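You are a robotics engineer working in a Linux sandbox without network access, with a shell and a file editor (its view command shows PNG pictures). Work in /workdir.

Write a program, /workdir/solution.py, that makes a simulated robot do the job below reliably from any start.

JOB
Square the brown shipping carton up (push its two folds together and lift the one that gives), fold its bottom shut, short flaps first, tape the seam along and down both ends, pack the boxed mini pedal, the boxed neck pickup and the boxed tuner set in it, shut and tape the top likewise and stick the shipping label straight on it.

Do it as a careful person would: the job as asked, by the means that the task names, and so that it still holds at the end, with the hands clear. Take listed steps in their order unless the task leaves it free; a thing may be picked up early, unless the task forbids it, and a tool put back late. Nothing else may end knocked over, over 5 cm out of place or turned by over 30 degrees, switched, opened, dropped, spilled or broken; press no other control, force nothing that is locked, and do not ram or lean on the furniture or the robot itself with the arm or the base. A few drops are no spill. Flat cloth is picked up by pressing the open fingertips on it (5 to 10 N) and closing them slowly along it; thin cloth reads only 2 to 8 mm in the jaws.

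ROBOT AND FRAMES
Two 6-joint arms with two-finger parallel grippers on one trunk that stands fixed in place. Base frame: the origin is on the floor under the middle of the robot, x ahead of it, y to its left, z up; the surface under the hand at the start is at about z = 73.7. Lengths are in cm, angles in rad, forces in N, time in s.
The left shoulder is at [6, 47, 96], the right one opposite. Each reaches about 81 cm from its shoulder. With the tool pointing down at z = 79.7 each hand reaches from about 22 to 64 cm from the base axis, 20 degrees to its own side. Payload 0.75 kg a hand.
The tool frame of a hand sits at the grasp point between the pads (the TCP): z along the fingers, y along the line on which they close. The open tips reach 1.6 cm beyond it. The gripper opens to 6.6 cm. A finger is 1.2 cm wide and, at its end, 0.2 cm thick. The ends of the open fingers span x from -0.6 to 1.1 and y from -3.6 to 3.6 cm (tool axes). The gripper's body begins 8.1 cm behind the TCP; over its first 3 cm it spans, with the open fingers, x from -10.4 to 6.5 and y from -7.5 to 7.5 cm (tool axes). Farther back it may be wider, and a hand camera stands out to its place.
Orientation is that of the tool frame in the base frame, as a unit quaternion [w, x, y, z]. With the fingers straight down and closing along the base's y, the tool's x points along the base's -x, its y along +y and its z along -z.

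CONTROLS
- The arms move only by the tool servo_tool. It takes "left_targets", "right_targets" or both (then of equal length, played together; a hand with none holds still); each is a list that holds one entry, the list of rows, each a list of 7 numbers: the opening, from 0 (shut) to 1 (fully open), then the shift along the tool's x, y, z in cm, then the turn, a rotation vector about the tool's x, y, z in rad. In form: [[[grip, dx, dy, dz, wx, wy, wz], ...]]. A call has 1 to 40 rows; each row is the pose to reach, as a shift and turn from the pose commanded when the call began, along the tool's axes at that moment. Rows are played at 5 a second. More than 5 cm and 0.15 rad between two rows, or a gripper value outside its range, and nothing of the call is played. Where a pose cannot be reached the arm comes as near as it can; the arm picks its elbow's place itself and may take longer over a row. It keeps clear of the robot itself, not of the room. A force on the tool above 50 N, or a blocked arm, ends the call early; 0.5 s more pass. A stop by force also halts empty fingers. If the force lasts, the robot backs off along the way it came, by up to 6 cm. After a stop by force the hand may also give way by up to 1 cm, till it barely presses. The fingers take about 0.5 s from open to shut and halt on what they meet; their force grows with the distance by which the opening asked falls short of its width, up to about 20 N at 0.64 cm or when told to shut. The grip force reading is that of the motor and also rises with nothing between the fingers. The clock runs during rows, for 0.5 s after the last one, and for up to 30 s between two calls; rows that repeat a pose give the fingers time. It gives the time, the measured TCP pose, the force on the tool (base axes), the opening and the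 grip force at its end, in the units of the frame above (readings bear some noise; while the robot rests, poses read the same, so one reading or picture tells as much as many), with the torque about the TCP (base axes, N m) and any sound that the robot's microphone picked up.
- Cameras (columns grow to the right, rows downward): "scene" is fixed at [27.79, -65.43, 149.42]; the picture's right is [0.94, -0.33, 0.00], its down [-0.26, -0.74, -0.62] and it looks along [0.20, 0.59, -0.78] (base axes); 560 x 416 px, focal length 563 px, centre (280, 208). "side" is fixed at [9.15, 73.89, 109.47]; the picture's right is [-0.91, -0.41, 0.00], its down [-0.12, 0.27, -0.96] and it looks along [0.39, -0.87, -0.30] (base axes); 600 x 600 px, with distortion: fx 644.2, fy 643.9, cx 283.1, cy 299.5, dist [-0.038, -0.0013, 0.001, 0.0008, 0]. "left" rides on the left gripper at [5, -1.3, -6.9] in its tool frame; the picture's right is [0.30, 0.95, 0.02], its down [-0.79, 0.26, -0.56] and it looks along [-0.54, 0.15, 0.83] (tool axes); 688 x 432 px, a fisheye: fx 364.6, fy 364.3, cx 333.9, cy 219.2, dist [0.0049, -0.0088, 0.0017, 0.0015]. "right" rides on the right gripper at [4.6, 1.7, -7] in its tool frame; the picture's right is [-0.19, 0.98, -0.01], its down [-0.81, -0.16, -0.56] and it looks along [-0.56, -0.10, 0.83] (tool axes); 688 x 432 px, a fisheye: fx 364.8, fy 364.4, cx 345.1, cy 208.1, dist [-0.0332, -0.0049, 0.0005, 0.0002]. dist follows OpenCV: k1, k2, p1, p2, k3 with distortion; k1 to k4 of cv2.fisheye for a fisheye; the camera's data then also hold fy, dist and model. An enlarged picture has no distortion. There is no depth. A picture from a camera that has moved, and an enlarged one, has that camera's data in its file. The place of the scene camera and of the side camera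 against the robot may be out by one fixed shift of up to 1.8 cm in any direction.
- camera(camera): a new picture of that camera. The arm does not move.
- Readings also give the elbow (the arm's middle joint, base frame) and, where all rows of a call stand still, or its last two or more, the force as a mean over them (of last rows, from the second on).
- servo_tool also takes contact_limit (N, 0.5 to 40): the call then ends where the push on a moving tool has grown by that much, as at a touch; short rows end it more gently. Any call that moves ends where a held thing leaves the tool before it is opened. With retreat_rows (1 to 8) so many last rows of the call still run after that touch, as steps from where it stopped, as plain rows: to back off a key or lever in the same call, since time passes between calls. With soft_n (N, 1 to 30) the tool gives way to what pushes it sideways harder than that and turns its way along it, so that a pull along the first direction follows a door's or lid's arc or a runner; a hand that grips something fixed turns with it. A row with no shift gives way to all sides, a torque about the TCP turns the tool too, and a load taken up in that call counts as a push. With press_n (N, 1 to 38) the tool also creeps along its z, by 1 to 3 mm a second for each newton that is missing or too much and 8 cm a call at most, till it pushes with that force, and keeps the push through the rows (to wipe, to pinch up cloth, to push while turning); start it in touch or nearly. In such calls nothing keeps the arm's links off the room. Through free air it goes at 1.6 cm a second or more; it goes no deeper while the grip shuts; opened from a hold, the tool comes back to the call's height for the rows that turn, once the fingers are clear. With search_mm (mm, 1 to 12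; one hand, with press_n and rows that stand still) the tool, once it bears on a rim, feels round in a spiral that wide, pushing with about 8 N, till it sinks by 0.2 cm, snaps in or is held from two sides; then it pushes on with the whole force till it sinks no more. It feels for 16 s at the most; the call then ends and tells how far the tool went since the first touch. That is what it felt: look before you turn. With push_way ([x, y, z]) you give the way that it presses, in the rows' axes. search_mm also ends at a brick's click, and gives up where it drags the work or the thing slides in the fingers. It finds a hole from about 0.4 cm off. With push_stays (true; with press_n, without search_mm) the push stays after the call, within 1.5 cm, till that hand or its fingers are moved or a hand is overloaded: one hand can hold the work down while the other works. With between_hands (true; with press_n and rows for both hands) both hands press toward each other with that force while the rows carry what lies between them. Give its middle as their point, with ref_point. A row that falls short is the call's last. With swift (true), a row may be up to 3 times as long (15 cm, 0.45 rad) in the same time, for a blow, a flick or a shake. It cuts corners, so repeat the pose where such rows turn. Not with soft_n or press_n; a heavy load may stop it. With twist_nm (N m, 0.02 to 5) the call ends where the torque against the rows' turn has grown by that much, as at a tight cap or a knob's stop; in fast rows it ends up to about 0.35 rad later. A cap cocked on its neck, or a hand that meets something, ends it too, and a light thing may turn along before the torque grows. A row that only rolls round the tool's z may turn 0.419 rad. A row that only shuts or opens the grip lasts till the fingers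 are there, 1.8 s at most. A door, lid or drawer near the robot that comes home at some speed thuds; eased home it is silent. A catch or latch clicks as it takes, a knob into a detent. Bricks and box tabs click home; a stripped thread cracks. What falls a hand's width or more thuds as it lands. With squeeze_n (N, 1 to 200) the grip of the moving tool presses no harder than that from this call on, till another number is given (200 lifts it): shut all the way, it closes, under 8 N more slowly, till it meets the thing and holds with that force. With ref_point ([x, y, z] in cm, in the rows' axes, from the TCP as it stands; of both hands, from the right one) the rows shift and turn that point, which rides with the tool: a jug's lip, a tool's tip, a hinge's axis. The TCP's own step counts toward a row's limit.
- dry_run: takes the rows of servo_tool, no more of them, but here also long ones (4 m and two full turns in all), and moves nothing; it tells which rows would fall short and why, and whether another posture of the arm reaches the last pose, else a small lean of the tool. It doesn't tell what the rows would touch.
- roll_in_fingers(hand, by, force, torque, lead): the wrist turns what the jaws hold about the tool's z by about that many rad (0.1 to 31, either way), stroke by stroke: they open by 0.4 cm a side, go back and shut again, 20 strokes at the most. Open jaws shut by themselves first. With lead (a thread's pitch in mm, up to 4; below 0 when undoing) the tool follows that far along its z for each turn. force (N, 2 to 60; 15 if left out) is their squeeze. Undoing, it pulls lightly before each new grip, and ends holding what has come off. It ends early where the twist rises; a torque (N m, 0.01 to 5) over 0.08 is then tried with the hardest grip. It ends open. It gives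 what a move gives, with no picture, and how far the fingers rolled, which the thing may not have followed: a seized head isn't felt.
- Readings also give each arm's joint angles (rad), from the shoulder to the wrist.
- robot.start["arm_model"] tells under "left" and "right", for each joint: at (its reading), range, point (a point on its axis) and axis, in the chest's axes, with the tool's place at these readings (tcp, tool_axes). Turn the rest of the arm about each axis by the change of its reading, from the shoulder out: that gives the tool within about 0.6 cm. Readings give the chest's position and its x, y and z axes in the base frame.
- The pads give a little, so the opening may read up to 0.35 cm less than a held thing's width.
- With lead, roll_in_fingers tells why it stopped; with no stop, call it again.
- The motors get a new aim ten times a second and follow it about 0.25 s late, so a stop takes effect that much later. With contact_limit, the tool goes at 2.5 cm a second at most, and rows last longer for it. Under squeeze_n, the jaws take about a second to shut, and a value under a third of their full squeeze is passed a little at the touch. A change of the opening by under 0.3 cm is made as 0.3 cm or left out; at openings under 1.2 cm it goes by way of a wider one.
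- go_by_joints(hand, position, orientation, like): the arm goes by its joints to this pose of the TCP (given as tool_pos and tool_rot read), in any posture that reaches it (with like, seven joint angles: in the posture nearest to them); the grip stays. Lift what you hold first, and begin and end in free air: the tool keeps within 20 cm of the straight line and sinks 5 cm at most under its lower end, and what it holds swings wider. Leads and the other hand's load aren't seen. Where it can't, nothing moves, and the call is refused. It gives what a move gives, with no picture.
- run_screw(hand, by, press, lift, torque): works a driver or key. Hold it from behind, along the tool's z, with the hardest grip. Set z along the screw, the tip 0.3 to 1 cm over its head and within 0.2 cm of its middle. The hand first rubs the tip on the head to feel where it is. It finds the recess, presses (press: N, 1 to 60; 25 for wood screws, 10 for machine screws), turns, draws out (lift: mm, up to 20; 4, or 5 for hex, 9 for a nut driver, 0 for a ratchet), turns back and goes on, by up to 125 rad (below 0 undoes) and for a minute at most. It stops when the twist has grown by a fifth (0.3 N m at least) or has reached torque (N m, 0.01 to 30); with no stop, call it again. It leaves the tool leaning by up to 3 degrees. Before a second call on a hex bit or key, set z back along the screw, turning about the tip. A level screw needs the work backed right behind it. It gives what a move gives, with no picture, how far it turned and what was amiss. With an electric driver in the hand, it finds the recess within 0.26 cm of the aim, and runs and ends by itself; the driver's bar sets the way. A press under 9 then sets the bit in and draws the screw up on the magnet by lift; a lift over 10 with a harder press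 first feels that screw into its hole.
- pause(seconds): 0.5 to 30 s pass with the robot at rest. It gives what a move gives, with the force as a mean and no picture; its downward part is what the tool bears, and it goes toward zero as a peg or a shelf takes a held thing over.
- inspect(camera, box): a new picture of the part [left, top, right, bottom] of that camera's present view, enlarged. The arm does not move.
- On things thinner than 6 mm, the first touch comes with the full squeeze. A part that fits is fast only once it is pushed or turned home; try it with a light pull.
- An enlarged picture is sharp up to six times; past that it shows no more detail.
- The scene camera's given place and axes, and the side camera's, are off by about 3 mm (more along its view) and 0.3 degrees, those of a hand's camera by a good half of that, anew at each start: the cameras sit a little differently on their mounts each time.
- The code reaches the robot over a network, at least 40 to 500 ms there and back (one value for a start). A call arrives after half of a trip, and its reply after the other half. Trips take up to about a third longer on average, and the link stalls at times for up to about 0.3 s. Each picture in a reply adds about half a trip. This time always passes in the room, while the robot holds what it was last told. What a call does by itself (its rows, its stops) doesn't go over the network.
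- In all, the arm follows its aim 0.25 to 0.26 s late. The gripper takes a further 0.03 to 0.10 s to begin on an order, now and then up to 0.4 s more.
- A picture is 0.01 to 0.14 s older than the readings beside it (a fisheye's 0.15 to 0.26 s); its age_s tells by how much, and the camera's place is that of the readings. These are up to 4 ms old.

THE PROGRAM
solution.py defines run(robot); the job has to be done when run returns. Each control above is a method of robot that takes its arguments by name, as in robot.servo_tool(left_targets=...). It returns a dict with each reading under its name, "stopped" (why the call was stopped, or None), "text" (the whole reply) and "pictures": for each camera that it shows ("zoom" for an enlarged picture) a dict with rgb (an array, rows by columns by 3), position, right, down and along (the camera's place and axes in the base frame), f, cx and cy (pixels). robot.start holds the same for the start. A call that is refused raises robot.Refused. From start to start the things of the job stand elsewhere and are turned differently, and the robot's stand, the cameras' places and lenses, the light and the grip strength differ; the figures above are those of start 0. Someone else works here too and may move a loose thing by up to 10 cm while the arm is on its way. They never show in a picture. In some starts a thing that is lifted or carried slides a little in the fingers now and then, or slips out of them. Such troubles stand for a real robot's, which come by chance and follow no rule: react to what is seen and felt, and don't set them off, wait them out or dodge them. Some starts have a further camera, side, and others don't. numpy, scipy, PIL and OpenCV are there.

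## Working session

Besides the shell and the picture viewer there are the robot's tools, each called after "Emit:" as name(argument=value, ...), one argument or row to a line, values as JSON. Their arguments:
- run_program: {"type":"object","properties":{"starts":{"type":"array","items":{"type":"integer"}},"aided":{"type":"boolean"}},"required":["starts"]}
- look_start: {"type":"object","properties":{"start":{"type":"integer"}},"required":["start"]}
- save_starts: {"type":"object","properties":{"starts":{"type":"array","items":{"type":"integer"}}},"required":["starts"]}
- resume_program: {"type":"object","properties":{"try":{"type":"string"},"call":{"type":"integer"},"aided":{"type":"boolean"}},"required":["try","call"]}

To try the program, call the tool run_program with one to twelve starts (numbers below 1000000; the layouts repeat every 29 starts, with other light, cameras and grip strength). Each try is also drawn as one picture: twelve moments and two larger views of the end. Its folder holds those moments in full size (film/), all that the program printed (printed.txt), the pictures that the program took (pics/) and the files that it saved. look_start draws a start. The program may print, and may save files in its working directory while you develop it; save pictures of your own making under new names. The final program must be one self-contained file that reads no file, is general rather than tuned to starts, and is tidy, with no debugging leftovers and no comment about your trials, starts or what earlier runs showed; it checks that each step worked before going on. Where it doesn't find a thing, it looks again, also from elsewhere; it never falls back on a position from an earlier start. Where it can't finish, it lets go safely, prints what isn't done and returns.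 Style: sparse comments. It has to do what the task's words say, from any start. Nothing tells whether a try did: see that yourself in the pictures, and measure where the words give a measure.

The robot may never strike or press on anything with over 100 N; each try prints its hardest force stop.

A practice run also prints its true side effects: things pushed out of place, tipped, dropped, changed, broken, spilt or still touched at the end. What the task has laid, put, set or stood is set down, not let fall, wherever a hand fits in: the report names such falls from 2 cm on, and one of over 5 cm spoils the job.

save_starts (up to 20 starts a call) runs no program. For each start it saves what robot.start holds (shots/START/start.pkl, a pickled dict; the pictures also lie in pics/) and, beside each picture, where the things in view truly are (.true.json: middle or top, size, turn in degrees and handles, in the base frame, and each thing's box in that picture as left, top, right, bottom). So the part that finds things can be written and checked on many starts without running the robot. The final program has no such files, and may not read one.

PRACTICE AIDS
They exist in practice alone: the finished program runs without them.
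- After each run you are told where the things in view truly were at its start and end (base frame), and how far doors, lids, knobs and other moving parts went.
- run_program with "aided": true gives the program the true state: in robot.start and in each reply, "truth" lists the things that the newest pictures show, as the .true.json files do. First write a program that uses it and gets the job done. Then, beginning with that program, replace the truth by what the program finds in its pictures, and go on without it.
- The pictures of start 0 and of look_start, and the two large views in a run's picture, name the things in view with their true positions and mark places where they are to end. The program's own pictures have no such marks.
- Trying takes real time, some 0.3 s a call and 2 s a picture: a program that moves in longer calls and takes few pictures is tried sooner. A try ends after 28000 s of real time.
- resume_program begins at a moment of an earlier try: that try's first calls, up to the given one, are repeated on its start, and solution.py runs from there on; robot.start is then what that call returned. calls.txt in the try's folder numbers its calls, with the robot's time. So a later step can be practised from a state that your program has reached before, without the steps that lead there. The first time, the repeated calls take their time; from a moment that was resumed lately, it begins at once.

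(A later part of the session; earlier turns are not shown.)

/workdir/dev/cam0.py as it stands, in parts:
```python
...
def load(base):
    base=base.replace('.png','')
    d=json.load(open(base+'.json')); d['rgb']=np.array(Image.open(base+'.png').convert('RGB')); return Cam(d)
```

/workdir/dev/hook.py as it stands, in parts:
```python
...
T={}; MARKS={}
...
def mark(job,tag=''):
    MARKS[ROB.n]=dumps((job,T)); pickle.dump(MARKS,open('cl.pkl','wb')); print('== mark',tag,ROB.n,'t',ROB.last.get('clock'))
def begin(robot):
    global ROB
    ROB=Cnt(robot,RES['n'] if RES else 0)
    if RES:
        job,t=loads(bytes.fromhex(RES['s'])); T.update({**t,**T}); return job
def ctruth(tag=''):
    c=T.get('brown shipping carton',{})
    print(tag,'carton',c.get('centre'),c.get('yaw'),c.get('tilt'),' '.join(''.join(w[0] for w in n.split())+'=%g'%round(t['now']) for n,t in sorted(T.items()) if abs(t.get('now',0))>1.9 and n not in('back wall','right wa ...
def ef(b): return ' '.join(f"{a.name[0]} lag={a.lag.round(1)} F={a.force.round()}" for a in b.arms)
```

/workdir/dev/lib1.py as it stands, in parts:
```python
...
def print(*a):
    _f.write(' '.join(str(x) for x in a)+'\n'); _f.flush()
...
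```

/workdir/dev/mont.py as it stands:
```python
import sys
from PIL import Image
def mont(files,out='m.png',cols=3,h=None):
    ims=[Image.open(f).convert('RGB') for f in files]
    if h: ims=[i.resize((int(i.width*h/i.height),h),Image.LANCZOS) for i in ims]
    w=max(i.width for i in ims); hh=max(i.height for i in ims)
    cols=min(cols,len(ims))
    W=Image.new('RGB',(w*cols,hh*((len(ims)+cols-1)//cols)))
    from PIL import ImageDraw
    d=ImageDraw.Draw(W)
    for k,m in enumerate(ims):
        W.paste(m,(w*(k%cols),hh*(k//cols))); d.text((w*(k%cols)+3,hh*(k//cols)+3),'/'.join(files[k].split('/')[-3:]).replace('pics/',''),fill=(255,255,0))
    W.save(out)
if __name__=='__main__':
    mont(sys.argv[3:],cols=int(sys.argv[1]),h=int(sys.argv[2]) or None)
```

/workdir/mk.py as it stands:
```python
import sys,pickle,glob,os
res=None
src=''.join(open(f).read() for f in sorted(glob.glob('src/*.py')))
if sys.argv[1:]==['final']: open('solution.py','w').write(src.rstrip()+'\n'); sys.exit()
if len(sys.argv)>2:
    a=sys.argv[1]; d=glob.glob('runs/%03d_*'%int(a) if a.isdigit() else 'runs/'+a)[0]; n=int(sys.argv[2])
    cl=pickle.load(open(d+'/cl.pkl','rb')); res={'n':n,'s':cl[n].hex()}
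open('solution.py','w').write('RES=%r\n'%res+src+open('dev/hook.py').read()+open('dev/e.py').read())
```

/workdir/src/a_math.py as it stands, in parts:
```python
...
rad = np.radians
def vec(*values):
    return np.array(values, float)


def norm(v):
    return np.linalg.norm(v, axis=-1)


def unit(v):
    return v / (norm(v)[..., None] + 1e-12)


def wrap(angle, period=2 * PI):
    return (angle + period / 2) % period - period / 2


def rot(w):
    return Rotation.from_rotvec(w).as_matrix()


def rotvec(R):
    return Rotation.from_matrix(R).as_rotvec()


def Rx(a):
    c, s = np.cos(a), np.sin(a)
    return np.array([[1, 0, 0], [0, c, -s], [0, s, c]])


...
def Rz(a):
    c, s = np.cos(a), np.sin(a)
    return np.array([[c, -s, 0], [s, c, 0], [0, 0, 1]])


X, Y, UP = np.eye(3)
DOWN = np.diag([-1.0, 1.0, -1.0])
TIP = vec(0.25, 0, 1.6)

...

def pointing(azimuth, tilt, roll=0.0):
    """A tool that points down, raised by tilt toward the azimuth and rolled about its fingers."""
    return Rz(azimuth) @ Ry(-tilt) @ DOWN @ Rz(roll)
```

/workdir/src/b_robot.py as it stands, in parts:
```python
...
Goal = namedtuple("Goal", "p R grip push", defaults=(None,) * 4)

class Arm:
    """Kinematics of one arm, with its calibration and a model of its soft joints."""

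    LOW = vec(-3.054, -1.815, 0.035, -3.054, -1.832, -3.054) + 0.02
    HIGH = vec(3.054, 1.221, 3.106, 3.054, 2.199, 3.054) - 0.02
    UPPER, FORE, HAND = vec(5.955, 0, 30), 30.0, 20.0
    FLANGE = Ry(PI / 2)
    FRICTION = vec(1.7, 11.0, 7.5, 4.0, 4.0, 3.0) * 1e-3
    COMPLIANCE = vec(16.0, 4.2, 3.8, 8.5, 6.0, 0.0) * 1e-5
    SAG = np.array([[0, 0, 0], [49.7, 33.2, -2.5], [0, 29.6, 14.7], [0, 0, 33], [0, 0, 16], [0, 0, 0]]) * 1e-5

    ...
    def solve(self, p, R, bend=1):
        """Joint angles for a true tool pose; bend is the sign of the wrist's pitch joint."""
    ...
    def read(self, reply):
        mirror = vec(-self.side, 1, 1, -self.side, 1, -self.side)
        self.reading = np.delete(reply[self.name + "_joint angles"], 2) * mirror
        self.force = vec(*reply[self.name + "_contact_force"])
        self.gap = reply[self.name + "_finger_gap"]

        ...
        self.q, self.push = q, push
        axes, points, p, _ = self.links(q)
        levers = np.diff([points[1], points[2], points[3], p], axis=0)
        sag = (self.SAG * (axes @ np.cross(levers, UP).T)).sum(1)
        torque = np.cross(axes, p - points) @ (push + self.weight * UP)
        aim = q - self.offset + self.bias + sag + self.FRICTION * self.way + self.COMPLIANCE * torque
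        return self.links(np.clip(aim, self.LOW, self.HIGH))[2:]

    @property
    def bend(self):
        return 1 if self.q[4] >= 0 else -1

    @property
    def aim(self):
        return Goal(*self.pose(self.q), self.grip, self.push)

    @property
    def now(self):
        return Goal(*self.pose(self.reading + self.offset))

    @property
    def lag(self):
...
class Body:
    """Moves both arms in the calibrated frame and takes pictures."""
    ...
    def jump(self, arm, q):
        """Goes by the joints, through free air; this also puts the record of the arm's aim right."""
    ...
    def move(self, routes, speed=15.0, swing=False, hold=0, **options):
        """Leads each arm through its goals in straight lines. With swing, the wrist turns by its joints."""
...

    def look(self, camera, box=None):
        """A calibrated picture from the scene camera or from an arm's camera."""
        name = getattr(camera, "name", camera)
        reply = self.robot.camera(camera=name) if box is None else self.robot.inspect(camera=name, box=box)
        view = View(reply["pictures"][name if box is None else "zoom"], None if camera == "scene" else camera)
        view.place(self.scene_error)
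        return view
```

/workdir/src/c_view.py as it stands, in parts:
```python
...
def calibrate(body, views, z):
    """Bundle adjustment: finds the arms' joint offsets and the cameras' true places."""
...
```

```bash
cd /workdir && grep -n -A9 "^def gunpose" dev/lib1.py | cut -c1-240; grep -n -A8 "^def zoom" dev/lib1.py | cut -c1-240; python3 - <<'E'
import pickle
L=pickle.load(open('runs/034_start2/log.pkl','rb'))
seen={}
for e in L:
    r=e[-1] if isinstance(e,(tuple,list)) else e
    for t in r.get('truth',[]): seen[t['name']]=t
for n,t in seen.items():
    if 'gun' in n or 'tape' in n or 'roll' in n: print(t)
print(list(seen))
E
```

```text
122:def gunpose(b):
123-    g=b.T['red tape gun']; c=V(*g['centre']); hd=V(*g['handles'][0])-c; best=[]
124-    u=unit(V(-9.35,-1.8,0)); w=unit(hd); R0=rv(unit(np.cross(u,w)+1e-9)*np.arccos(np.clip(u@w,-1,1)))
125-    ref=getattr(b,'Gref',DOWN.T); ref=b.mR('right')@ref
126-    for a in np.arange(0,6.283,.005):
127-        R=rv(w*a)@R0; e=(np.degrees(np.arccos(R[2,2]))-g['tilt'])**2+((np.degrees(np.arctan2(R[1,0],R[0,0]))-g['yaw']+180)%360-180)**2*(1-R[2,0]**2)+.002*np.degrees(np.linalg.norm(lg(R.T@ref)))**2
128-        best.append((e,a))
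129-    return c,rv(w*min(best)[1])@R0
130-def gun(b,tag=''):
131-    c,G=gunpose(b); R=b.mR('right')
134:def zoom(b,c,P,r):
135-    p=b.pic0[c]; d=V(*P)-p['position']; z=d@p['along']; u=p['cx']+p['f']*(d@p['right'])/z; v=p['cy']+p['f']*(d@p['down'])/z; k=p['f']*r/z; H,W=p['rgb'].shape[:2]
136-    return b.cam(c,[max(0,u-k),max(0,v-k*.75),min(W,u+k),min(H,v+k*.75)])
137-def chk(h,P):
138-    for p in P if isinstance(P,list) else [P]:
139-        q=ik(h,V(*p[0]),p[1]); print('ik',h,q,'' if q is not None and (q>LO).all() and (q<HI).all() else 'BAD')
140-def resync(b,h):
141-    q=Rot.from_matrix(b.R[h]).as_quat(); b.last=b.note(b.r.go_by_joints(hand=h,position=[float(x) for x in b.p[h]],orientation=[float(x) for x in (q[3],*q[:3])]))
142-def stand(b):
[]
```

```bash
cd /workdir && python3 - <<'E'
s=open('src/a_math.py').read()
s=s.replace('''def pointing(''','''class Frame(namedtuple("Frame", "p R")):
    def at(self, *local):
        return self.p + self.R @ vec(*local)

    def world(self, points):
        return self.p + points @ self.R.T

    def local(self, points):
        return (points - self.p) @ self.R

    @property
    def yaw(self):
        return np.arctan2(self.R[1, 0], self.R[0, 0])


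def pointing(''')
s=s.replace("TIP = vec(0.25, 0, 1.6)","TIP = vec(0, 0, 1.6)\nNO_PUSH = np.zeros(3)")
open('src/a_math.py','w').write(s)
s=open('src/b_robot.py').read()
s=s.replace('''

class Arm:''','''

def tip_at(p, R, grip=None, push=NO_PUSH, tip=TIP):
    return Goal(p - R @ tip, R, grip, push)


class Arm:''',1)
s=s.replace('''    @property
    def lag(self):''','''    @property
    def tip(self):
        return self.now.p + self.now.R @ TIP

    @property
    def lag(self):''')
s=s.replace('''    def look(self''','''    def travel(self, goals, height):
        """Takes each arm up to the height, across and down to its goal."""
        def above(goal):
            return goal._replace(p=vec(*goal.p[:2], max(goal.p[2], height)), push=NO_PUSH)

        low = {arm: above(arm.aim) for arm in goals if arm.aim.p[2] < height - 0.5}
        return ((not low or self.move(low))
                and self.move({arm: [above(goal), goal] for arm, goal in goals.items()}, 20.0, swing=True))

    def look(self''')
open('src/b_robot.py','w').write(s)
E
cat > src/e_job.py <<'E'
# ---------------------------------------------------------------- the job

class Job:
    SURVEY = [((28, 16, 110), 0, 0), ((40, 16, 106), -1.3, 0), ((46, 30, 104), -1.7, -0.05), ((38, 34, 94), -1.5, 0.7),
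              ((30, 34, 108), -0.8, 0.15), ((22, 46, 108), 0, 0.2), ((36, 26, 104), 0.9, -0.1), ((42, 15, 100), 0, -0.1)]

    def __init__(self, robot):
        self.body = Body(robot)
        self.left, self.right = self.arms = self.body.arms
        self.move, self.travel, self.look = self.body.move, self.body.travel, self.body.look
        self.table = 74.0

    def survey(self):
        for arm in self.arms:
            self.body.jump(arm, arm.solve(arm.aim.p + UP, DOWN))
        views = []
        for p, azimuth, tilt in self.SURVEY:
            self.move({a: Goal(vec(1, a.side, 1) * p, pointing(a.side * azimuth, tilt), 0.0) for a in self.arms},
                      20.0, swing=True, hold=3)
            views += [self.look(arm) for arm in self.arms]
            if p[1] > 40:
                views.append(self.look("scene"))
        self.views = views
        return calibrate(self.body, views, self.table + 2)


E
cat >> dev/hook.py <<'E'
def t_table(): return T['brown shipping carton']['foot_top_z'][0] if 'boxed mini pedal' not in T else T['boxed mini pedal']['foot_top_z'][0]
def t_flat(z):
    c=T['brown shipping carton']; return Frame(vec(*c['centre'][:2],z),Rz(rad(c['yaw']+90)))
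def t_stand(z):
    f,k,l,r=[vec(*T[n]['centre']) for n in('brown shipping carton','back wall','left wall','right wall')]
    return Frame(vec(*((f+k)/2)[:2],z),Rz(np.arctan2(*(r-l)[1::-1])))
def t_gun(ref):
    g=T['red tape gun']; c=vec(*g['centre']); u=unit(vec(-9.35,-1.8,0)); w=unit(vec(*g['handles'][0])-c)
    R=rot(np.arange(0,6.283,.003)[:,None]*w)@rot(unit(np.cross(u,w)+1e-9)*np.arccos(np.clip(u@w,-1,1)))
    e=(np.degrees(np.arccos(np.clip(R[:,2,2],-1,1)))-g['tilt'])**2+wrap(np.degrees(np.arctan2(R[:,1,0],R[:,0,0]))-g['yaw'],360)**2*(1-R[:,2,0]**2)+.002*np.degrees(norm(rotvec(R.transpose(0,2,1)@ref)))**2
    return Frame(c,R[e.argmin()])
E
cat > dev/e.py <<'E'
def run(robot):
    begin(robot); j=Job(ROB); print('cal',j.survey()); j.table=z=t_table(); mark(j,'survey'); b=j.body; L,R=j.arms
    T0=dict(T); pickle.dump(T0,open('T0.pkl','wb'))
    k=int(abs(T['brown shipping carton']['centre'][0])*10)
    V=[(.36,.96),(.2,.96),(.52,.96),(.36,.8),(.36,1.12),(.2,.8),(.52,1.12),(.2,1.12),(.52,.8)]
    for i in range(4):
        hl,hr=V[(k+i*2)%9] if i<3 else V[0]
        c=t_flat(z); t=.3
        def g(a,y,h,F=0): return tip_at(c.at(0,y,h),c.R@Rx(-a.side*t)@DOWN,0.,-a.side*F*c.R[:,1],vec(0,-a.side*.2,1.6))
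        if i==0:
            j.travel({L:g(L,13,3),R:g(R,-30,3)},z+12)
            for h in(.6,.3,.1,-.1,-.3):
                j.move({L:g(L,13,h),R:g(R,-30,h)},2.5); print('h',h,(L.tip[2]-z).round(2),(R.tip[2]-z).round(2),ef(b))
        j.move({L:g(L,13,hl),R:g(R,-30,hr)},2.5)
        j.move({L:g(L,12.3,hl),R:g(R,-29.3,hr)},2.5); dl,dr=L.lag[2],R.lag[2]
        j.move({L:g(L,12.2,hl+dl),R:g(R,-29.2,hr+dr)},2.5); s='%.2f %.2f | at %.2f %.2f'%(hl,hr,L.tip[2]-z+.06,R.tip[2]-z+.06)
        j.move({L:g(L,12,hl+dl,4),R:g(R,-29,hr+dr,4)},2.5); s+=' on %.2f %.2f d %.2f|'%(L.tip[2]-z+.06,R.tip[2]-z+.06,norm(L.tip-R.tip))
        for F in(4,7,10,13,16,20):
            j.move({L:g(L,12,hl+dl,F),R:g(R,-29,hr+dr+1.5,F)},2.5); s+=' %d:%.1f'%(F,T['left wall']['now'])
            if T['left wall']['now']>4: break
        print(s,'lz %.2f'%(L.tip[2]-z+.06),ef(b))
        j.move({L:[g(L,12,hl,4),g(L,13,hl+.3)],R:[g(R,-29,hr,4),g(R,-30,hr)]},2.5); j.look('scene'); ctruth()
E
python3 mk.py
```

```text
(no output)
```

Emit:
run_program(
  starts=[0,3,7,18],
  aided=true,
)

```text
start 0: the program ran to its end; ended at 85 s after 75 calls; force stops 0; side effects: the hand isn't clear of ship box; picture: runs/038_start0/film.png
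truly, at the start (base frame, cm): brown shipping carton middle [40.6, -9.1, 73.9], turned -88.0 degrees; boxed mini pedal middle [27.8, 24.4, 75.8], turned -79.0 degrees; brown shipping carton inside top [36.1, -9.2, 82.6], turned -88.0 degrees; boxed neck pickup middle [37.1, 18.2, 75.5], turned -86.0 degrees; boxed tuner set middle [45.3, 23.0, 75.6], turned -74.0 degrees; shipping label middle [54.8, 27.2, 81.2], turned -87.0 degrees; brown shipping carton left bottom flap middle [31.5, -5.8, 74.6], turned to 0.0 degrees (shut 90.0, open 0.0); power plug middle [43.6, 30.7, 74.2], turned -105.0 degrees; brown shipping carton left wall middle [40.5, -5.6, 74.6], turned to 2.0 degrees (shut 90.0, open 0.0); brown shipping carton front bottom flap middle [31.2, -9.4, 73.9], turned to 0.0 degrees (shut 90.0, open 0.0); label feeder middle [57.4, 27.3, 77.5], turned -87.0 degrees; power lead middle [35.0, 37.4, 74.0]; brown shipping carton left top flap middle [49.4, -5.3, 74.6], turned to 0.0 degrees (shut 90.0, open 0.0); brown shipping carton front top flap middle [49.9, -8.8, 73.9], turned to 0.0 degrees (shut 90.0, open 0.0); power plug middle [45.9, 42.8, 74.2], turned -71.0 degrees; brown shipping carton back bottom flap middle [31.7, -26.3, 74.9], turned to 0.0 degrees (shut 90.0, open 0.0)
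truly, at the end (base frame, cm): brown shipping carton middle [40.3, -8.1, 73.9], turned -89.0 degrees; boxed mini pedal middle [27.8, 24.4, 75.8], turned -79.0 degrees; brown shipping carton inside top [35.9, -8.2, 82.6], turned -89.0 degrees; boxed neck pickup middle [37.1, 18.2, 75.5], turned -86.0 degrees; boxed tuner set middle [45.3, 23.0, 75.6], turned -74.0 degrees; shipping label middle [54.8, 27.2, 81.2], turned -87.0 degrees; brown shipping carton left wall middle [40.3, -4.6, 74.6], turned to 2.0 degrees (shut 90.0, open 0.0); brown shipping carton right wall middle [40.7, -28.6, 74.2], turned to 2.0 degrees (shut 90.0, open 0.0); brown shipping carton left bottom flap middle [31.3, -4.8, 74.6], turned to 0.0 degrees (shut 90.0, open 0.0); brown shipping carton right bottom flap middle [31.8, -28.8, 74.2], turned to -0.0 degrees (shut 90.0, open 0.0); red tape gun middle [50.0, -44.3, 76.6], turned -11.0 degrees; brown shipping carton left top flap middle [49.3, -4.4, 74.6], turned to 0.0 degrees (shut 90.0, open 0.0); brown shipping carton back wall middle [40.7, -25.1, 74.9], turned to 178.0 degrees (shut 90.0, open 0.0); brown shipping carton back bottom flap middle [31.3, -25.3, 74.9], turned to 0.0 degrees (shut 90.0, open 0.0); brown shipping carton front bottom flap middle [30.9, -8.3, 73.9], turned to 0.0 degrees (shut 90.0, open 0.0); brown shipping carton front top flap middle [49.7, -7.9, 73.9], turned to 0.0 degrees (shut 90.0, open 0.0)
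truly, parts that move: brown shipping carton left bottom flap turns from 90 (shut) to 0 (open) degrees: 0 at the start, 0 to 0 on the way, 0 at the end; brown shipping carton left wall turns from 90 (shut) to 0 (open) degrees: 2 at the start, 2 to 7.2 on the way, 2 at the end; brown shipping carton front bottom flap turns from 90 (shut) to 0 (open) degrees: 0 at the start, 0 to 0 on the way, 0 at the end; brown shipping carton left top flap turns from 90 (shut) to 0 (open) degrees: 0 at the start, 0 to 0 on the way, 0 at the end; brown shipping carton front top flap turns from 90 (shut) to 0 (open) degrees: 0 at the start, 0 to 0 on the way, 0 at the end; brown shipping carton back bottom flap turns from 90 (shut) to 0 (open) degrees: 0 at the start, 0 to 0 on the way, 0 at the end; brown shipping carton right bottom flap turns from 90 (shut) to 0 (open) degrees: -0 at the start, -0 to -0 on the way, -0 at the end; brown shipping carton back wall turns from 90 (shut) to 0 (open) degrees: 178 at the start, 172.8 to 178 on the way, 178 at the end

start 3: the program ran to its end; ended at 95 s after 72 calls; force stops 0; side effects: the hand isn't clear of ship box; picture: runs/038_start3/film.png
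truly, at the start (base frame, cm): brown shipping carton middle [32.7, -7.9, 74.5], turned -90.0 degrees; boxed mini pedal middle [46.7, 23.7, 76.4], turned 76.0 degrees; brown shipping carton inside top [28.2, -7.9, 83.2], turned -90.0 degrees; boxed neck pickup middle [30.2, 18.5, 76.1], turned -103.0 degrees; boxed tuner set middle [38.3, 25.1, 76.2], turned -98.0 degrees; shipping label middle [59.7, 22.0, 81.8], turned -62.0 degrees; power plug middle [46.8, 33.1, 74.9], turned -111.0 degrees; power lead middle [36.9, 36.9, 74.6]; label feeder middle [62.0, 23.2, 78.1], turned -62.0 degrees; power plug middle [47.1, 40.7, 74.9], turned -71.0 degrees; brown shipping carton left bottom flap middle [23.7, -4.4, 75.2], turned to 0.0 degrees (shut 90.0, open 0.0); brown shipping carton left wall middle [32.7, -4.4, 75.2], turned to 2.0 degrees (shut 90.0, open 0.0); patch plug middle [43.7, 48.7, 75.0], turned -68.0 degrees; brown shipping carton front bottom flap middle [23.3, -7.9, 74.5], turned to 0.0 degrees (shut 90.0, open 0.0); patch lead middle [33.4, 46.7, 74.7]; brown shipping carton left top flap middle [41.7, -4.4, 75.2], turned to 0.0 degrees (shut 90.0, open 0.0)
truly, at the end (base frame, cm): brown shipping carton middle [32.3, -8.8, 74.5], turned -89.0 degrees; boxed mini pedal middle [46.7, 23.7, 76.4], turned 76.0 degrees; brown shipping carton inside top [27.9, -8.9, 83.2], turned -89.0 degrees; boxed neck pickup middle [30.2, 18.5, 76.1], turned -103.0 degrees; boxed tuner set middle [38.3, 25.1, 76.2], turned -98.0 degrees; shipping label middle [59.7, 22.0, 81.8], turned -62.0 degrees; brown shipping carton right wall middle [32.7, -29.4, 74.8], turned to 2.0 degrees (shut 90.0, open 0.0); brown shipping carton left wall middle [32.3, -5.3,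 75.2], turned to 2.0 degrees (shut 90.0, open 0.0); red tape gun middle [42.4, -47.0, 77.2], turned 64.0 degrees; brown shipping carton left top flap middle [41.3, -5.2, 75.2], turned to 0.0 degrees (shut 90.0, open 0.0); brown shipping carton back wall middle [32.7, -25.8, 75.5], turned to 178.0 degrees (shut 90.0, open 0.0); brown shipping carton right bottom flap middle [23.7, -29.5, 74.8], turned to -0.0 degrees (shut 90.0, open 0.0); brown shipping carton left bottom flap middle [23.3, -5.5, 75.2], turned to 0.0 degrees (shut 90.0, open 0.0); brown shipping carton back top flap middle [42.0, -25.6, 75.5], turned to 0.0 degrees (shut 90.0, open 0.0); brown shipping carton back bottom flap middle [23.3, -26.0, 75.5], turned to 0.0 degrees (shut 90.0, open 0.0); brown shipping carton front top flap middle [41.7, -8.7, 74.5], turned to 0.0 degrees (shut 90.0, open 0.0)
truly, parts that move: brown shipping carton left bottom flap turns from 90 (shut) to 0 (open) degrees: 0 at the start, 0 to 0 on the way, 0 at the end; brown shipping carton left wall turns from 90 (shut) to 0 (open) degrees: 2 at the start, 2 to 7.6 on the way, 2 at the end; brown shipping carton front bottom flap turns from 90 (shut) to 0 (open) degrees: 0 at the start, 0 to 0.1 on the way, 0.1 at the end; brown shipping carton left top flap turns from 90 (shut) to 0 (open) degrees: 0 at the start, 0 to 0 on the way, 0 at the end; brown shipping carton back wall turns from 90 (shut) to 0 (open) degrees: 178 at the start, 172.4 to 178 on the way, 178 at the end; brown shipping carton back bottom flap turns from 90 (shut) to 0 (open) degrees: 0 at the start, 0 to 0 on the way, 0 at the end; brown shipping carton right wall turns from 90 (shut) to 0 (open) degrees: 2 at the start, 2 to 6.8 on the way, 2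 at the end; brown shipping carton right bottom flap turns from 90 (shut) to 0 (open) degrees: -0 at the start, -0 to -0 on the way, -0 at the end

start 7: the program ran to its end; ended at 91 s after 74 calls; force stops 0; side effects: ship pedal is still touched; picture: runs/038_start7/film.png
truly, at the start (base frame, cm): brown shipping carton middle [42.2, 1.3, 74.8], turned -84.0 degrees; boxed mini pedal middle [37.8, 21.4, 76.8], turned 126.0 degrees; brown shipping carton inside top [37.8, 0.9, 83.5], turned -84.0 degrees; boxed neck pickup middle [39.3, 31.8, 76.5], turned -31.0 degrees; boxed tuner set middle [27.2, 24.8, 76.6], turned 110.0 degrees; shipping label middle [56.7, 27.4, 82.2], turned -84.0 degrees; brown shipping carton front bottom flap middle [32.9, 0.4, 74.8], turned to 0.0 degrees (shut 90.0, open 0.0); brown shipping carton left bottom flap middle [32.9, 3.9, 75.5], turned to 0.0 degrees (shut 90.0, open 0.0); brown shipping carton back bottom flap middle [34.5, -16.5, 75.8], turned to 0.0 degrees (shut 90.0, open 0.0); brown shipping carton back wall middle [43.8, -15.6, 75.8], turned to 178.0 degrees (shut 90.0, open 0.0); brown shipping carton left wall middle [41.9, 4.8, 75.5], turned to 2.0 degrees (shut 90.0, open 0.0); brown shipping carton right bottom flap middle [35.2, -20.0, 75.1], turned to -0.0 degrees (shut 90.0, open 0.0); brown shipping carton right wall middle [44.2, -19.1, 75.1], turned to 2.0 degrees (shut 90.0, open 0.0); power plug middle [43.4, 40.9, 75.2], turned -95.0 degrees; brown shipping carton front top flap middle [51.5, 2.2, 74.8], turned to 0.0 degrees (shut 90.0, open 0.0); brown shipping carton left top flap middle [50.8, 5.7, 75.5], turned to 0.0 degrees (shut 90.0, open 0.0)
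truly, at the end (base frame, cm): boxed mini pedal middle [37.0, 23.3, 76.8], turned 125.0 degrees; brown shipping carton inside top [37.0, 1.5, 83.5], turned -83.0 degrees; boxed neck pickup middle [39.3, 31.8, 76.5], turned -31.0 degrees; boxed tuner set middle [27.2, 24.8, 76.6], turned 110.0 degrees; shipping label middle [56.7, 27.4, 82.2], turned -84.0 degrees; brown shipping carton left wall middle [41.0, 5.5, 75.5], turned to 2.0 degrees (shut 90.0, open 0.0); brown shipping carton right wall middle [43.9, -18.4, 75.1], turned to 2.0 degrees (shut 90.0, open 0.0); red tape gun middle [47.3, -40.3, 77.6], turned 27.0 degrees; brown shipping carton left top flap middle [49.9, 6.6, 75.5], turned to 0.0 degrees (shut 90.0, open 0.0); brown shipping carton right top flap middle [52.8, -17.3, 75.1], turned to -0.0 degrees (shut 90.0, open 0.0); brown shipping carton back wall middle [43.5, -14.9, 75.8], turned to 178.0 degrees (shut 90.0, open 0.0); brown shipping carton right bottom flap middle [35.0, -19.4, 75.1], turned to -0.0 degrees (shut 90.0, open 0.0); brown shipping carton left bottom flap middle [32.1, 4.4, 75.5], turned to 0.0 degrees (shut 90.0, open 0.0); brown shipping carton front top flap middle [50.8, 3.1, 74.8], turned to 0.0 degrees (shut 90.0, open 0.0); brown shipping carton back top flap middle [52.8, -13.7, 75.8], turned to 0.0 degrees (shut 90.0, open 0.0); brown shipping carton back bottom flap middle [34.2, -16.0, 75.8], turned to 0.0 degrees (shut 90.0, open 0.0)
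truly, parts that move: brown shipping carton front bottom flap turns from 90 (shut) to 0 (open) degrees: 0 at the start, 0 to 0 on the way, 0 at the end; brown shipping carton left bottom flap turns from 90 (shut) to 0 (open) degrees: 0 at the start, 0 to 0 on the way, 0 at the end; brown shipping carton back bottom flap turns from 90 (shut) to 0 (open) degrees: 0 at the start, 0 to 0 on the way, 0 at the end; brown shipping carton back wall turns from 90 (shut) to 0 (open) degrees: 178 at the start, 173.1 to 178 on the way, 178 at the end; brown shipping carton left wall turns from 90 (shut) to 0 (open) degrees: 2 at the start, 2 to 7 on the way, 2 at the end; brown shipping carton right bottom flap turns from 90 (shut) to 0 (open) degrees: -0 at the start, -0 to -0 on the way, -0 at the end; brown shipping carton right wall turns from 90 (shut) to 0 (open) degrees: 2 at the start, 2 to 6.9 on the way, 2 at the end; brown shipping carton front top flap turns from 90 (shut) to 0 (open) degrees: 0 at the start, 0 to 0 on the way, 0 at the end

start 18: the program ran to its end; ended at 101 s after 79 calls; force stops 0; side effects: ship box left is still touched; picture: runs/038_start18/film.png
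truly, at the start (base frame, cm): brown shipping carton middle [42.1, -1.2, 74.1], turned -104.0 degrees; boxed mini pedal middle [55.9, 17.9, 76.0], turned -85.0 degrees; brown shipping carton inside top [37.8, -0.1, 82.7], turned -104.0 degrees; boxed neck pickup middle [44.3, 24.9, 75.7], turned -98.0 degrees; boxed tuner set middle [35.5, 24.6, 75.8], turned -99.0 degrees; shipping label middle [67.7, 20.9, 81.4], turned -128.0 degrees; brown shipping carton back bottom flap middle [28.8, -15.4, 75.1], turned to 0.0 degrees (shut 90.0, open 0.0); brown shipping carton front bottom flap middle [33.0, 1.1, 74.1], turned to 0.0 degrees (shut 90.0, open 0.0); brown shipping carton back wall middle [37.9, -17.7, 75.1], turned to 178.0 degrees (shut 90.0, open 0.0); brown shipping carton left bottom flap middle [34.3, 4.4, 74.8], turned to 0.0 degrees (shut 90.0, open 0.0); brown shipping carton left wall middle [43.0, 2.2, 74.8], turned to 2.0 degrees (shut 90.0, open 0.0); power lead middle [42.5, 44.2, 74.2]; brown shipping carton back top flap middle [47.0, -20.0, 75.1], turned to 0.0 degrees (shut 90.0, open 0.0); brown shipping carton front top flap middle [51.2, -3.5, 74.1], turned to 0.0 degrees (shut 90.0, open 0.0); brown shipping carton left top flap middle [51.7, 0.0, 74.8], turned to 0.0 degrees (shut 90.0, open 0.0); power plug middle [53.8, 42.7, 74.5], turned -80.0 degrees
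truly, at the end (base frame, cm): brown shipping carton middle [41.6, 2.7, 74.1], turned -101.0 degrees; boxed mini pedal middle [55.9, 17.9, 76.0], turned -85.0 degrees; brown shipping carton inside top [37.2, 3.5, 82.7], turned -101.0 degrees; boxed neck pickup middle [44.3, 24.9, 75.7], turned -98.0 degrees; boxed tuner set middle [35.5, 24.6, 75.8], turned -99.0 degrees; shipping label middle [67.7, 20.9, 81.4], turned -128.0 degrees; brown shipping carton left wall middle [42.2, 6.2, 74.8], turned to 2.0 degrees (shut 90.0, open 0.0); brown shipping carton left top flap middle [51.0, 4.5, 74.8], turned to 0.1 degrees (shut 90.0, open 0.0); brown shipping carton left bottom flap middle [33.4, 7.8, 74.8], turned to 0.1 degrees (shut 90.0, open 0.0); brown shipping carton front top flap middle [50.8, 1.0, 74.1], turned to 0.0 degrees (shut 90.0, open 0.0); brown shipping carton front bottom flap middle [32.3, 4.4, 74.1], turned to 0.0 degrees (shut 90.0, open 0.0); brown shipping carton right wall middle [37.7, -17.5, 74.4], turned to 2.0 degrees (shut 90.0, open 0.0); red tape gun middle [45.8, -43.3, 76.8], turned 70.0 degrees; brown shipping carton right bottom flap middle [28.9, -15.8, 74.4], turned to 0.1 degrees (shut 90.0, open 0.0); brown shipping carton back wall middle [38.4, -14.0, 75.1], turned to 178.0 degrees (shut 90.0, open 0.0); brown shipping carton back top flap middle [47.6, -15.7, 75.0], turned to 0.2 degrees (shut 90.0, open 0.0)
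truly, parts that move: brown shipping carton back bottom flap turns from 90 (shut) to 0 (open) degrees: 0 at the start, 0 to 0.2 on the way, 0.2 at the end; brown shipping carton front bottom flap turns from 90 (shut) to 0 (open) degrees: 0 at the start, 0 to 0 on the way, 0 at the end; brown shipping carton back wall turns from 90 (shut) to 0 (open) degrees: 178 at the start, 174.9 to 178 on the way, 178 at the end; brown shipping carton left bottom flap turns from 90 (shut) to 0 (open) degrees: 0 at the start, 0 to 0.1 on the way, 0.1 at the end; brown shipping carton left wall turns from 90 (shut) to 0 (open) degrees: 2 at the start, 2 to 5.2 on the way, 2 at the end; brown shipping carton back top flap turns from 90 (shut) to 0 (open) degrees: 0 at the start, 0 to 0.2 on the way, 0.2 at the end; brown shipping carton front top flap turns from 90 (shut) to 0 (open) degrees: 0 at the start, 0 to 0 on the way, 0 at the end; brown shipping carton left top flap turns from 90 (shut) to 0 (open) degrees: 0 at the start, 0 to 0.1 on the way, 0.1 at the end
```

```bash
cd /workdir; for d in runs/038*; do echo $d; cut -c1-220 $d/out.txt; done
```

```text
runs/038_start0
cal 0.7808077321366931
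== mark survey 27 t 27.4
h 0.6 0.7 0.47 l lag=[ 0.1  0.  -0.2] F=[ 2. -1.  3.] r lag=[ 0.4 -0.2  0.1] F=[-7. -1.  5.]
h 0.3 0.23 0.19 l lag=[ 0.2 -0.1  0. ] F=[-3.  3.  4.] r lag=[ 0.4 -0.2  0. ] F=[-8.  0.  6.]
h 0.1 0.09 0.12 l lag=[ 0.1 -0.  -0. ] F=[-3.  3.  4.] r lag=[ 0.4 -0.2 -0.1] F=[-11.  -1.  12.]
h -0.1 -0.02 0.16 l lag=[ 0.2 -0.1 -0.1] F=[-9. 10.  8.] r lag=[ 0.4 -0.2 -0.3] F=[-17.  -2.  16.]
h -0.3 0.04 0.14 l lag=[ 0.1 -0.  -0.4] F=[-14.  14.  12.] r lag=[ 0.3 -0.1 -0.5] F=[-21.  -3.  24.]
0.20 0.96 | at 0.21 1.02 on 0.23 1.01 d 41.38| 4:2.0 7:2.0 10:6.0 lz 0.18 l lag=[ 0.1  0.1 -0.1] F=[-10.  21.   3.] r lag=[ 0.1 -0.   0.1] F=[  7. -10.  -1.]
 carton [40.5, -9.0, 73.9] -88.0 0 lw=2
0.36 0.80 | at 0.21 0.85 on 0.37 0.79 d 41.40| 4:2.0 7:2.0 10:2.0 13:2.0 16:2.0 20:2.0 lz 0.30 l lag=[ 0.2  0.  -0.1] F=[-8. 29.  4.] r lag=[ 0.3  0.  -0. ] F=[  3. -21.  -2.]
 carton [40.4, -8.7, 73.9] -89.0 0 lw=2
0.20 0.80 | at 0.28 0.85 on 0.20 0.86 d 41.39| 4:2.0 7:2.0 10:2.0 13:2.0 16:6.9 lz 0.18 l lag=[ 0.   0.  -0.2] F=[-2. 19.  2.] r lag=[-0.  -0.1  0. ] F=[  3. -16.  -2.]
 carton [40.3, -8.4, 73.9] -89.0 0 lw=2
0.36 0.96 | at 0.29 0.95 on 0.37 0.91 d 41.33| 4:2.0 7:2.0 10:2.3 13:7.2 lz 0.30 l lag=[ 0.1  0.  -0.2] F=[-11.  24.   3.] r lag=[ 0.1 -0.1  0.1] F=[  2. -13.  -2.]
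 carton [40.3, -8.1, 73.9] -89.0 0 lw=2
runs/038_start18
cal 0.7608346709470305
== mark survey 27 t 31.2
h 0.6 0.49 0.42 l lag=[ 0.1 -0.2  0. ] F=[-3.  2.  4.] r lag=[0.  0.1 0.1] F=[1. 0. 5.]
h 0.3 0.24 0.21 l lag=[ 0.1 -0.2 -0. ] F=[-6.  4.  4.] r lag=[ 0. -0.  0.] F=[-2. -2.  9.]
h 0.1 0.04 0.23 l lag=[ 0.1 -0.2  0. ] F=[-7.  7.  4.] r lag=[ 0.  -0.  -0.2] F=[-7. -5. 17.]
h -0.1 -0.27 0.18 l lag=[ 0.1 -0.2  0.1] F=[-8.  6.  4.] r lag=[-0.   0.  -0.3] F=[-13. -10.  27.]
h -0.3 -0.37 0.18 l lag=[ 0.1 -0.2  0. ] F=[-9.  8.  6.] r lag=[-0.  -0.  -0.5] F=[-15. -11.  32.]
0.20 1.12 | at 0.29 1.14 on 0.38 1.14 d 41.34| 4:2.0 7:2.0 10:2.0 13:5.2 lz 0.37 l lag=[-0.2  0.1 -0.2] F=[-3. 16.  6.] r lag=[-0.1 -0.1 -0. ] F=[ 2. -9.  0.]
 carton [41.9, -0.8, 74.1] -103.0 0 lw=2
0.36 0.96 | at 0.33 0.92 on 0.59 1.04 d 39.52| 4:2.0 7:2.0 10:2.0 13:2.0 16:2.0 20:2.0 lz 0.88 l lag=[ 5.3  5.8 -0.5] F=[-6.  5. -0.] r lag=[ 0.4 -2.8 -0.8] F=[ 2.  1. -6.]
 carton [41.9, -0.4, 74.1] -103.0 0 lw=2
0.52 0.96 | at 0.52 0.93 on 0.54 1.01 d 39.59| 4:2.0 7:2.0 10:2.0 13:2.0 16:2.0 20:2.0 lz 0.96 l lag=[ 5.1  6.  -0.5] F=[-5.  5.  2.] r lag=[ 0.6 -2.7 -0.8] F=[-1. -1. -6.]
 carton [41.3, -1.2, 74.5] -101.0 2 lw=2
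0.36 0.96 | at 0.52 1.11 on 0.50 1.14 d 41.05| 4:2.0 7:2.0 10:2.0 13:2.0 16:2.0 20:2.0 lz 1.04 l lag=[ 3.6  4.5 -0.6] F=[-4.  8.  1.] r lag=[ 0.5 -2.1 -0.4] F=[-1. -4. -8.]
 carton [41.6, 2.7, 74.1] -101.0 0 lw=2
runs/038_start3
cal 0.7814845704753962
== mark survey 27 t 32.4
h 0.6 0.53 0.5 l lag=[0.2 0.  0. ] F=[-0. -1.  4.] r lag=[0.1 0.  0. ] F=[3. 0. 5.]
h 0.3 0.21 0.11 l lag=[0.2 0.  0. ] F=[-0.  1.  4.] r lag=[0.1 0.1 0.1] F=[ 0. -1.  4.]
h 0.1 0.11 0.02 l lag=[ 0.2 -0.  -0.1] F=[-1.  4.  6.] r lag=[0.1 0.1 0. ] F=[ 1. -1.  5.]
h -0.1 0.08 -0.01 l lag=[ 0.2  0.  -0.2] F=[-7.  8. 10.] r lag=[ 0.   0.1 -0.2] F=[-3. -3. 14.]
h -0.3 0.09 -0.04 l lag=[ 0.1 -0.  -0.4] F=[-7. 10. 15.] r lag=[-0.   0.2 -0.3] F=[-7. -5. 25.]
0.36 0.80 | at 0.33 0.85 on 0.46 0.82 d 41.06| 4:2.0 7:2.0 10:2.0 13:6.8 lz 0.51 l lag=[ 0.3  0.3 -0.2] F=[-6. 22.  4.] r lag=[ 0.  -0.2 -0. ] F=[ -2. -12.   0.]
 carton [32.6, -8.1, 74.5] -90.0 0 lw=2
0.20 0.80 | at 0.25 0.84 on 0.34 0.91 d 41.14| 4:2.0 7:2.0 10:6.3 lz 0.40 l lag=[ 0.2  0.3 -0.2] F=[-6. 16.  5.] r lag=[ 0.  -0.2 -0.1] F=[ 0. -8. -6.]
 carton [32.7, -8.4, 74.5] -90.0 0 lw=2
0.20 1.12 | at 0.27 0.88 on 0.29 0.89 d 41.10| 4:2.0 7:2.0 10:2.0 13:7.4 lz 0.23 l lag=[ 0.4  0.2 -0.1] F=[-5. 19.  3.] r lag=[ 0.  -0.2 -0.1] F=[  2. -11.  -0.]
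 carton [32.5, -8.6, 74.5] -89.0 0 lw=2
0.36 0.96 | at 0.34 0.87 on 0.43 0.88 d 41.03| 4:2.0 7:2.0 10:3.1 13:7.6 lz 0.51 l lag=[ 0.3  0.4 -0.2] F=[-2. 16.  3.] r lag=[-0.  -0.2 -0.1] F=[ -1. -12.   1.]
 carton [32.3, -8.8, 74.5] -89.0 0 lw=2
runs/038_start7
cal 0.7845489443378119
== mark survey 27 t 30.8
h 0.6 1.73 0.67 l lag=[-0.4  0.5 -1.2] F=[-1.  0. 14.] r lag=[-0.1  0.1 -0.1] F=[ 2. -0.  4.]
h 0.3 1.59 0.21 l lag=[-0.5  0.7 -1.3] F=[-1. -0. 16.] r lag=[0.  0.1 0. ] F=[-1. -1.  5.]
h 0.1 1.54 0.09 l lag=[-0.6  0.8 -1.5] F=[-1.  1. 17.] r lag=[ 0.   0.1 -0. ] F=[ 0. -0.  5.]
h -0.1 1.39 -0.08 l lag=[-0.6  0.8 -1.5] F=[-0.  0. 19.] r lag=[ 0.1  0.1 -0.1] F=[-6. -2.  6.]
h -0.3 1.35 -0.08 l lag=[-0.7  0.9 -1.7] F=[-1. -1. 19.] r lag=[ 0.1  0.1 -0.3] F=[-9. -4. 11.]
0.52 0.80 | at 0.52 0.79 on 0.53 0.77 d 41.39| 4:2.0 7:2.0 10:2.0 13:2.0 16:2.0 20:7.0 lz 0.55 l lag=[-0.1  0.2 -0.2] F=[-5. 24.  5.] r lag=[-0.  0.  0.] F=[  3. -20.  -6.]
 carton [42.1, 1.7, 74.8] -84.0 0 lw=2
0.20 0.96 | at 0.30 0.88 on 0.23 0.93 d 41.31| 4:2.0 7:2.0 10:2.0 13:6.7 lz 0.27 l lag=[-0.3  0.2 -0.3] F=[-6. 16.  4.] r lag=[ 0.  -0.   0.1] F=[  4. -15.  -1.]
 carton [42.1, 1.7, 74.8] -84.0 0 lw=2
0.36 0.80 | at 0.30 0.85 on 0.32 0.91 d 41.35| 4:2.0 7:2.0 10:5.1 lz 0.25 l lag=[-0.  0. -0.] F=[-2. 12.  2.] r lag=[-0.  -0.1  0.2] F=[ 5. -8. -1.]
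 carton [42.1, 1.7, 74.8] -84.0 0 lw=2
0.36 0.96 | at 0.42 1.02 on 0.37 1.01 d 41.37| 4:2.0 7:2.0 10:2.0 13:6.6 lz 0.42 l lag=[ 0.1  0.  -0.1] F=[-9. 20.  4.] r lag=[-0.  -0.1  0. ] F=[ 10. -11.  -1.]
 carton [42.1, 1.7, 74.8] -84.0 0 lw=2
```

```bash
cd /workdir && python3 dev/mont.py 4 260 $(ls runs/038_start18/pics/*.png | grep -v /000_ | head -17)
```

```text
(no output)
```

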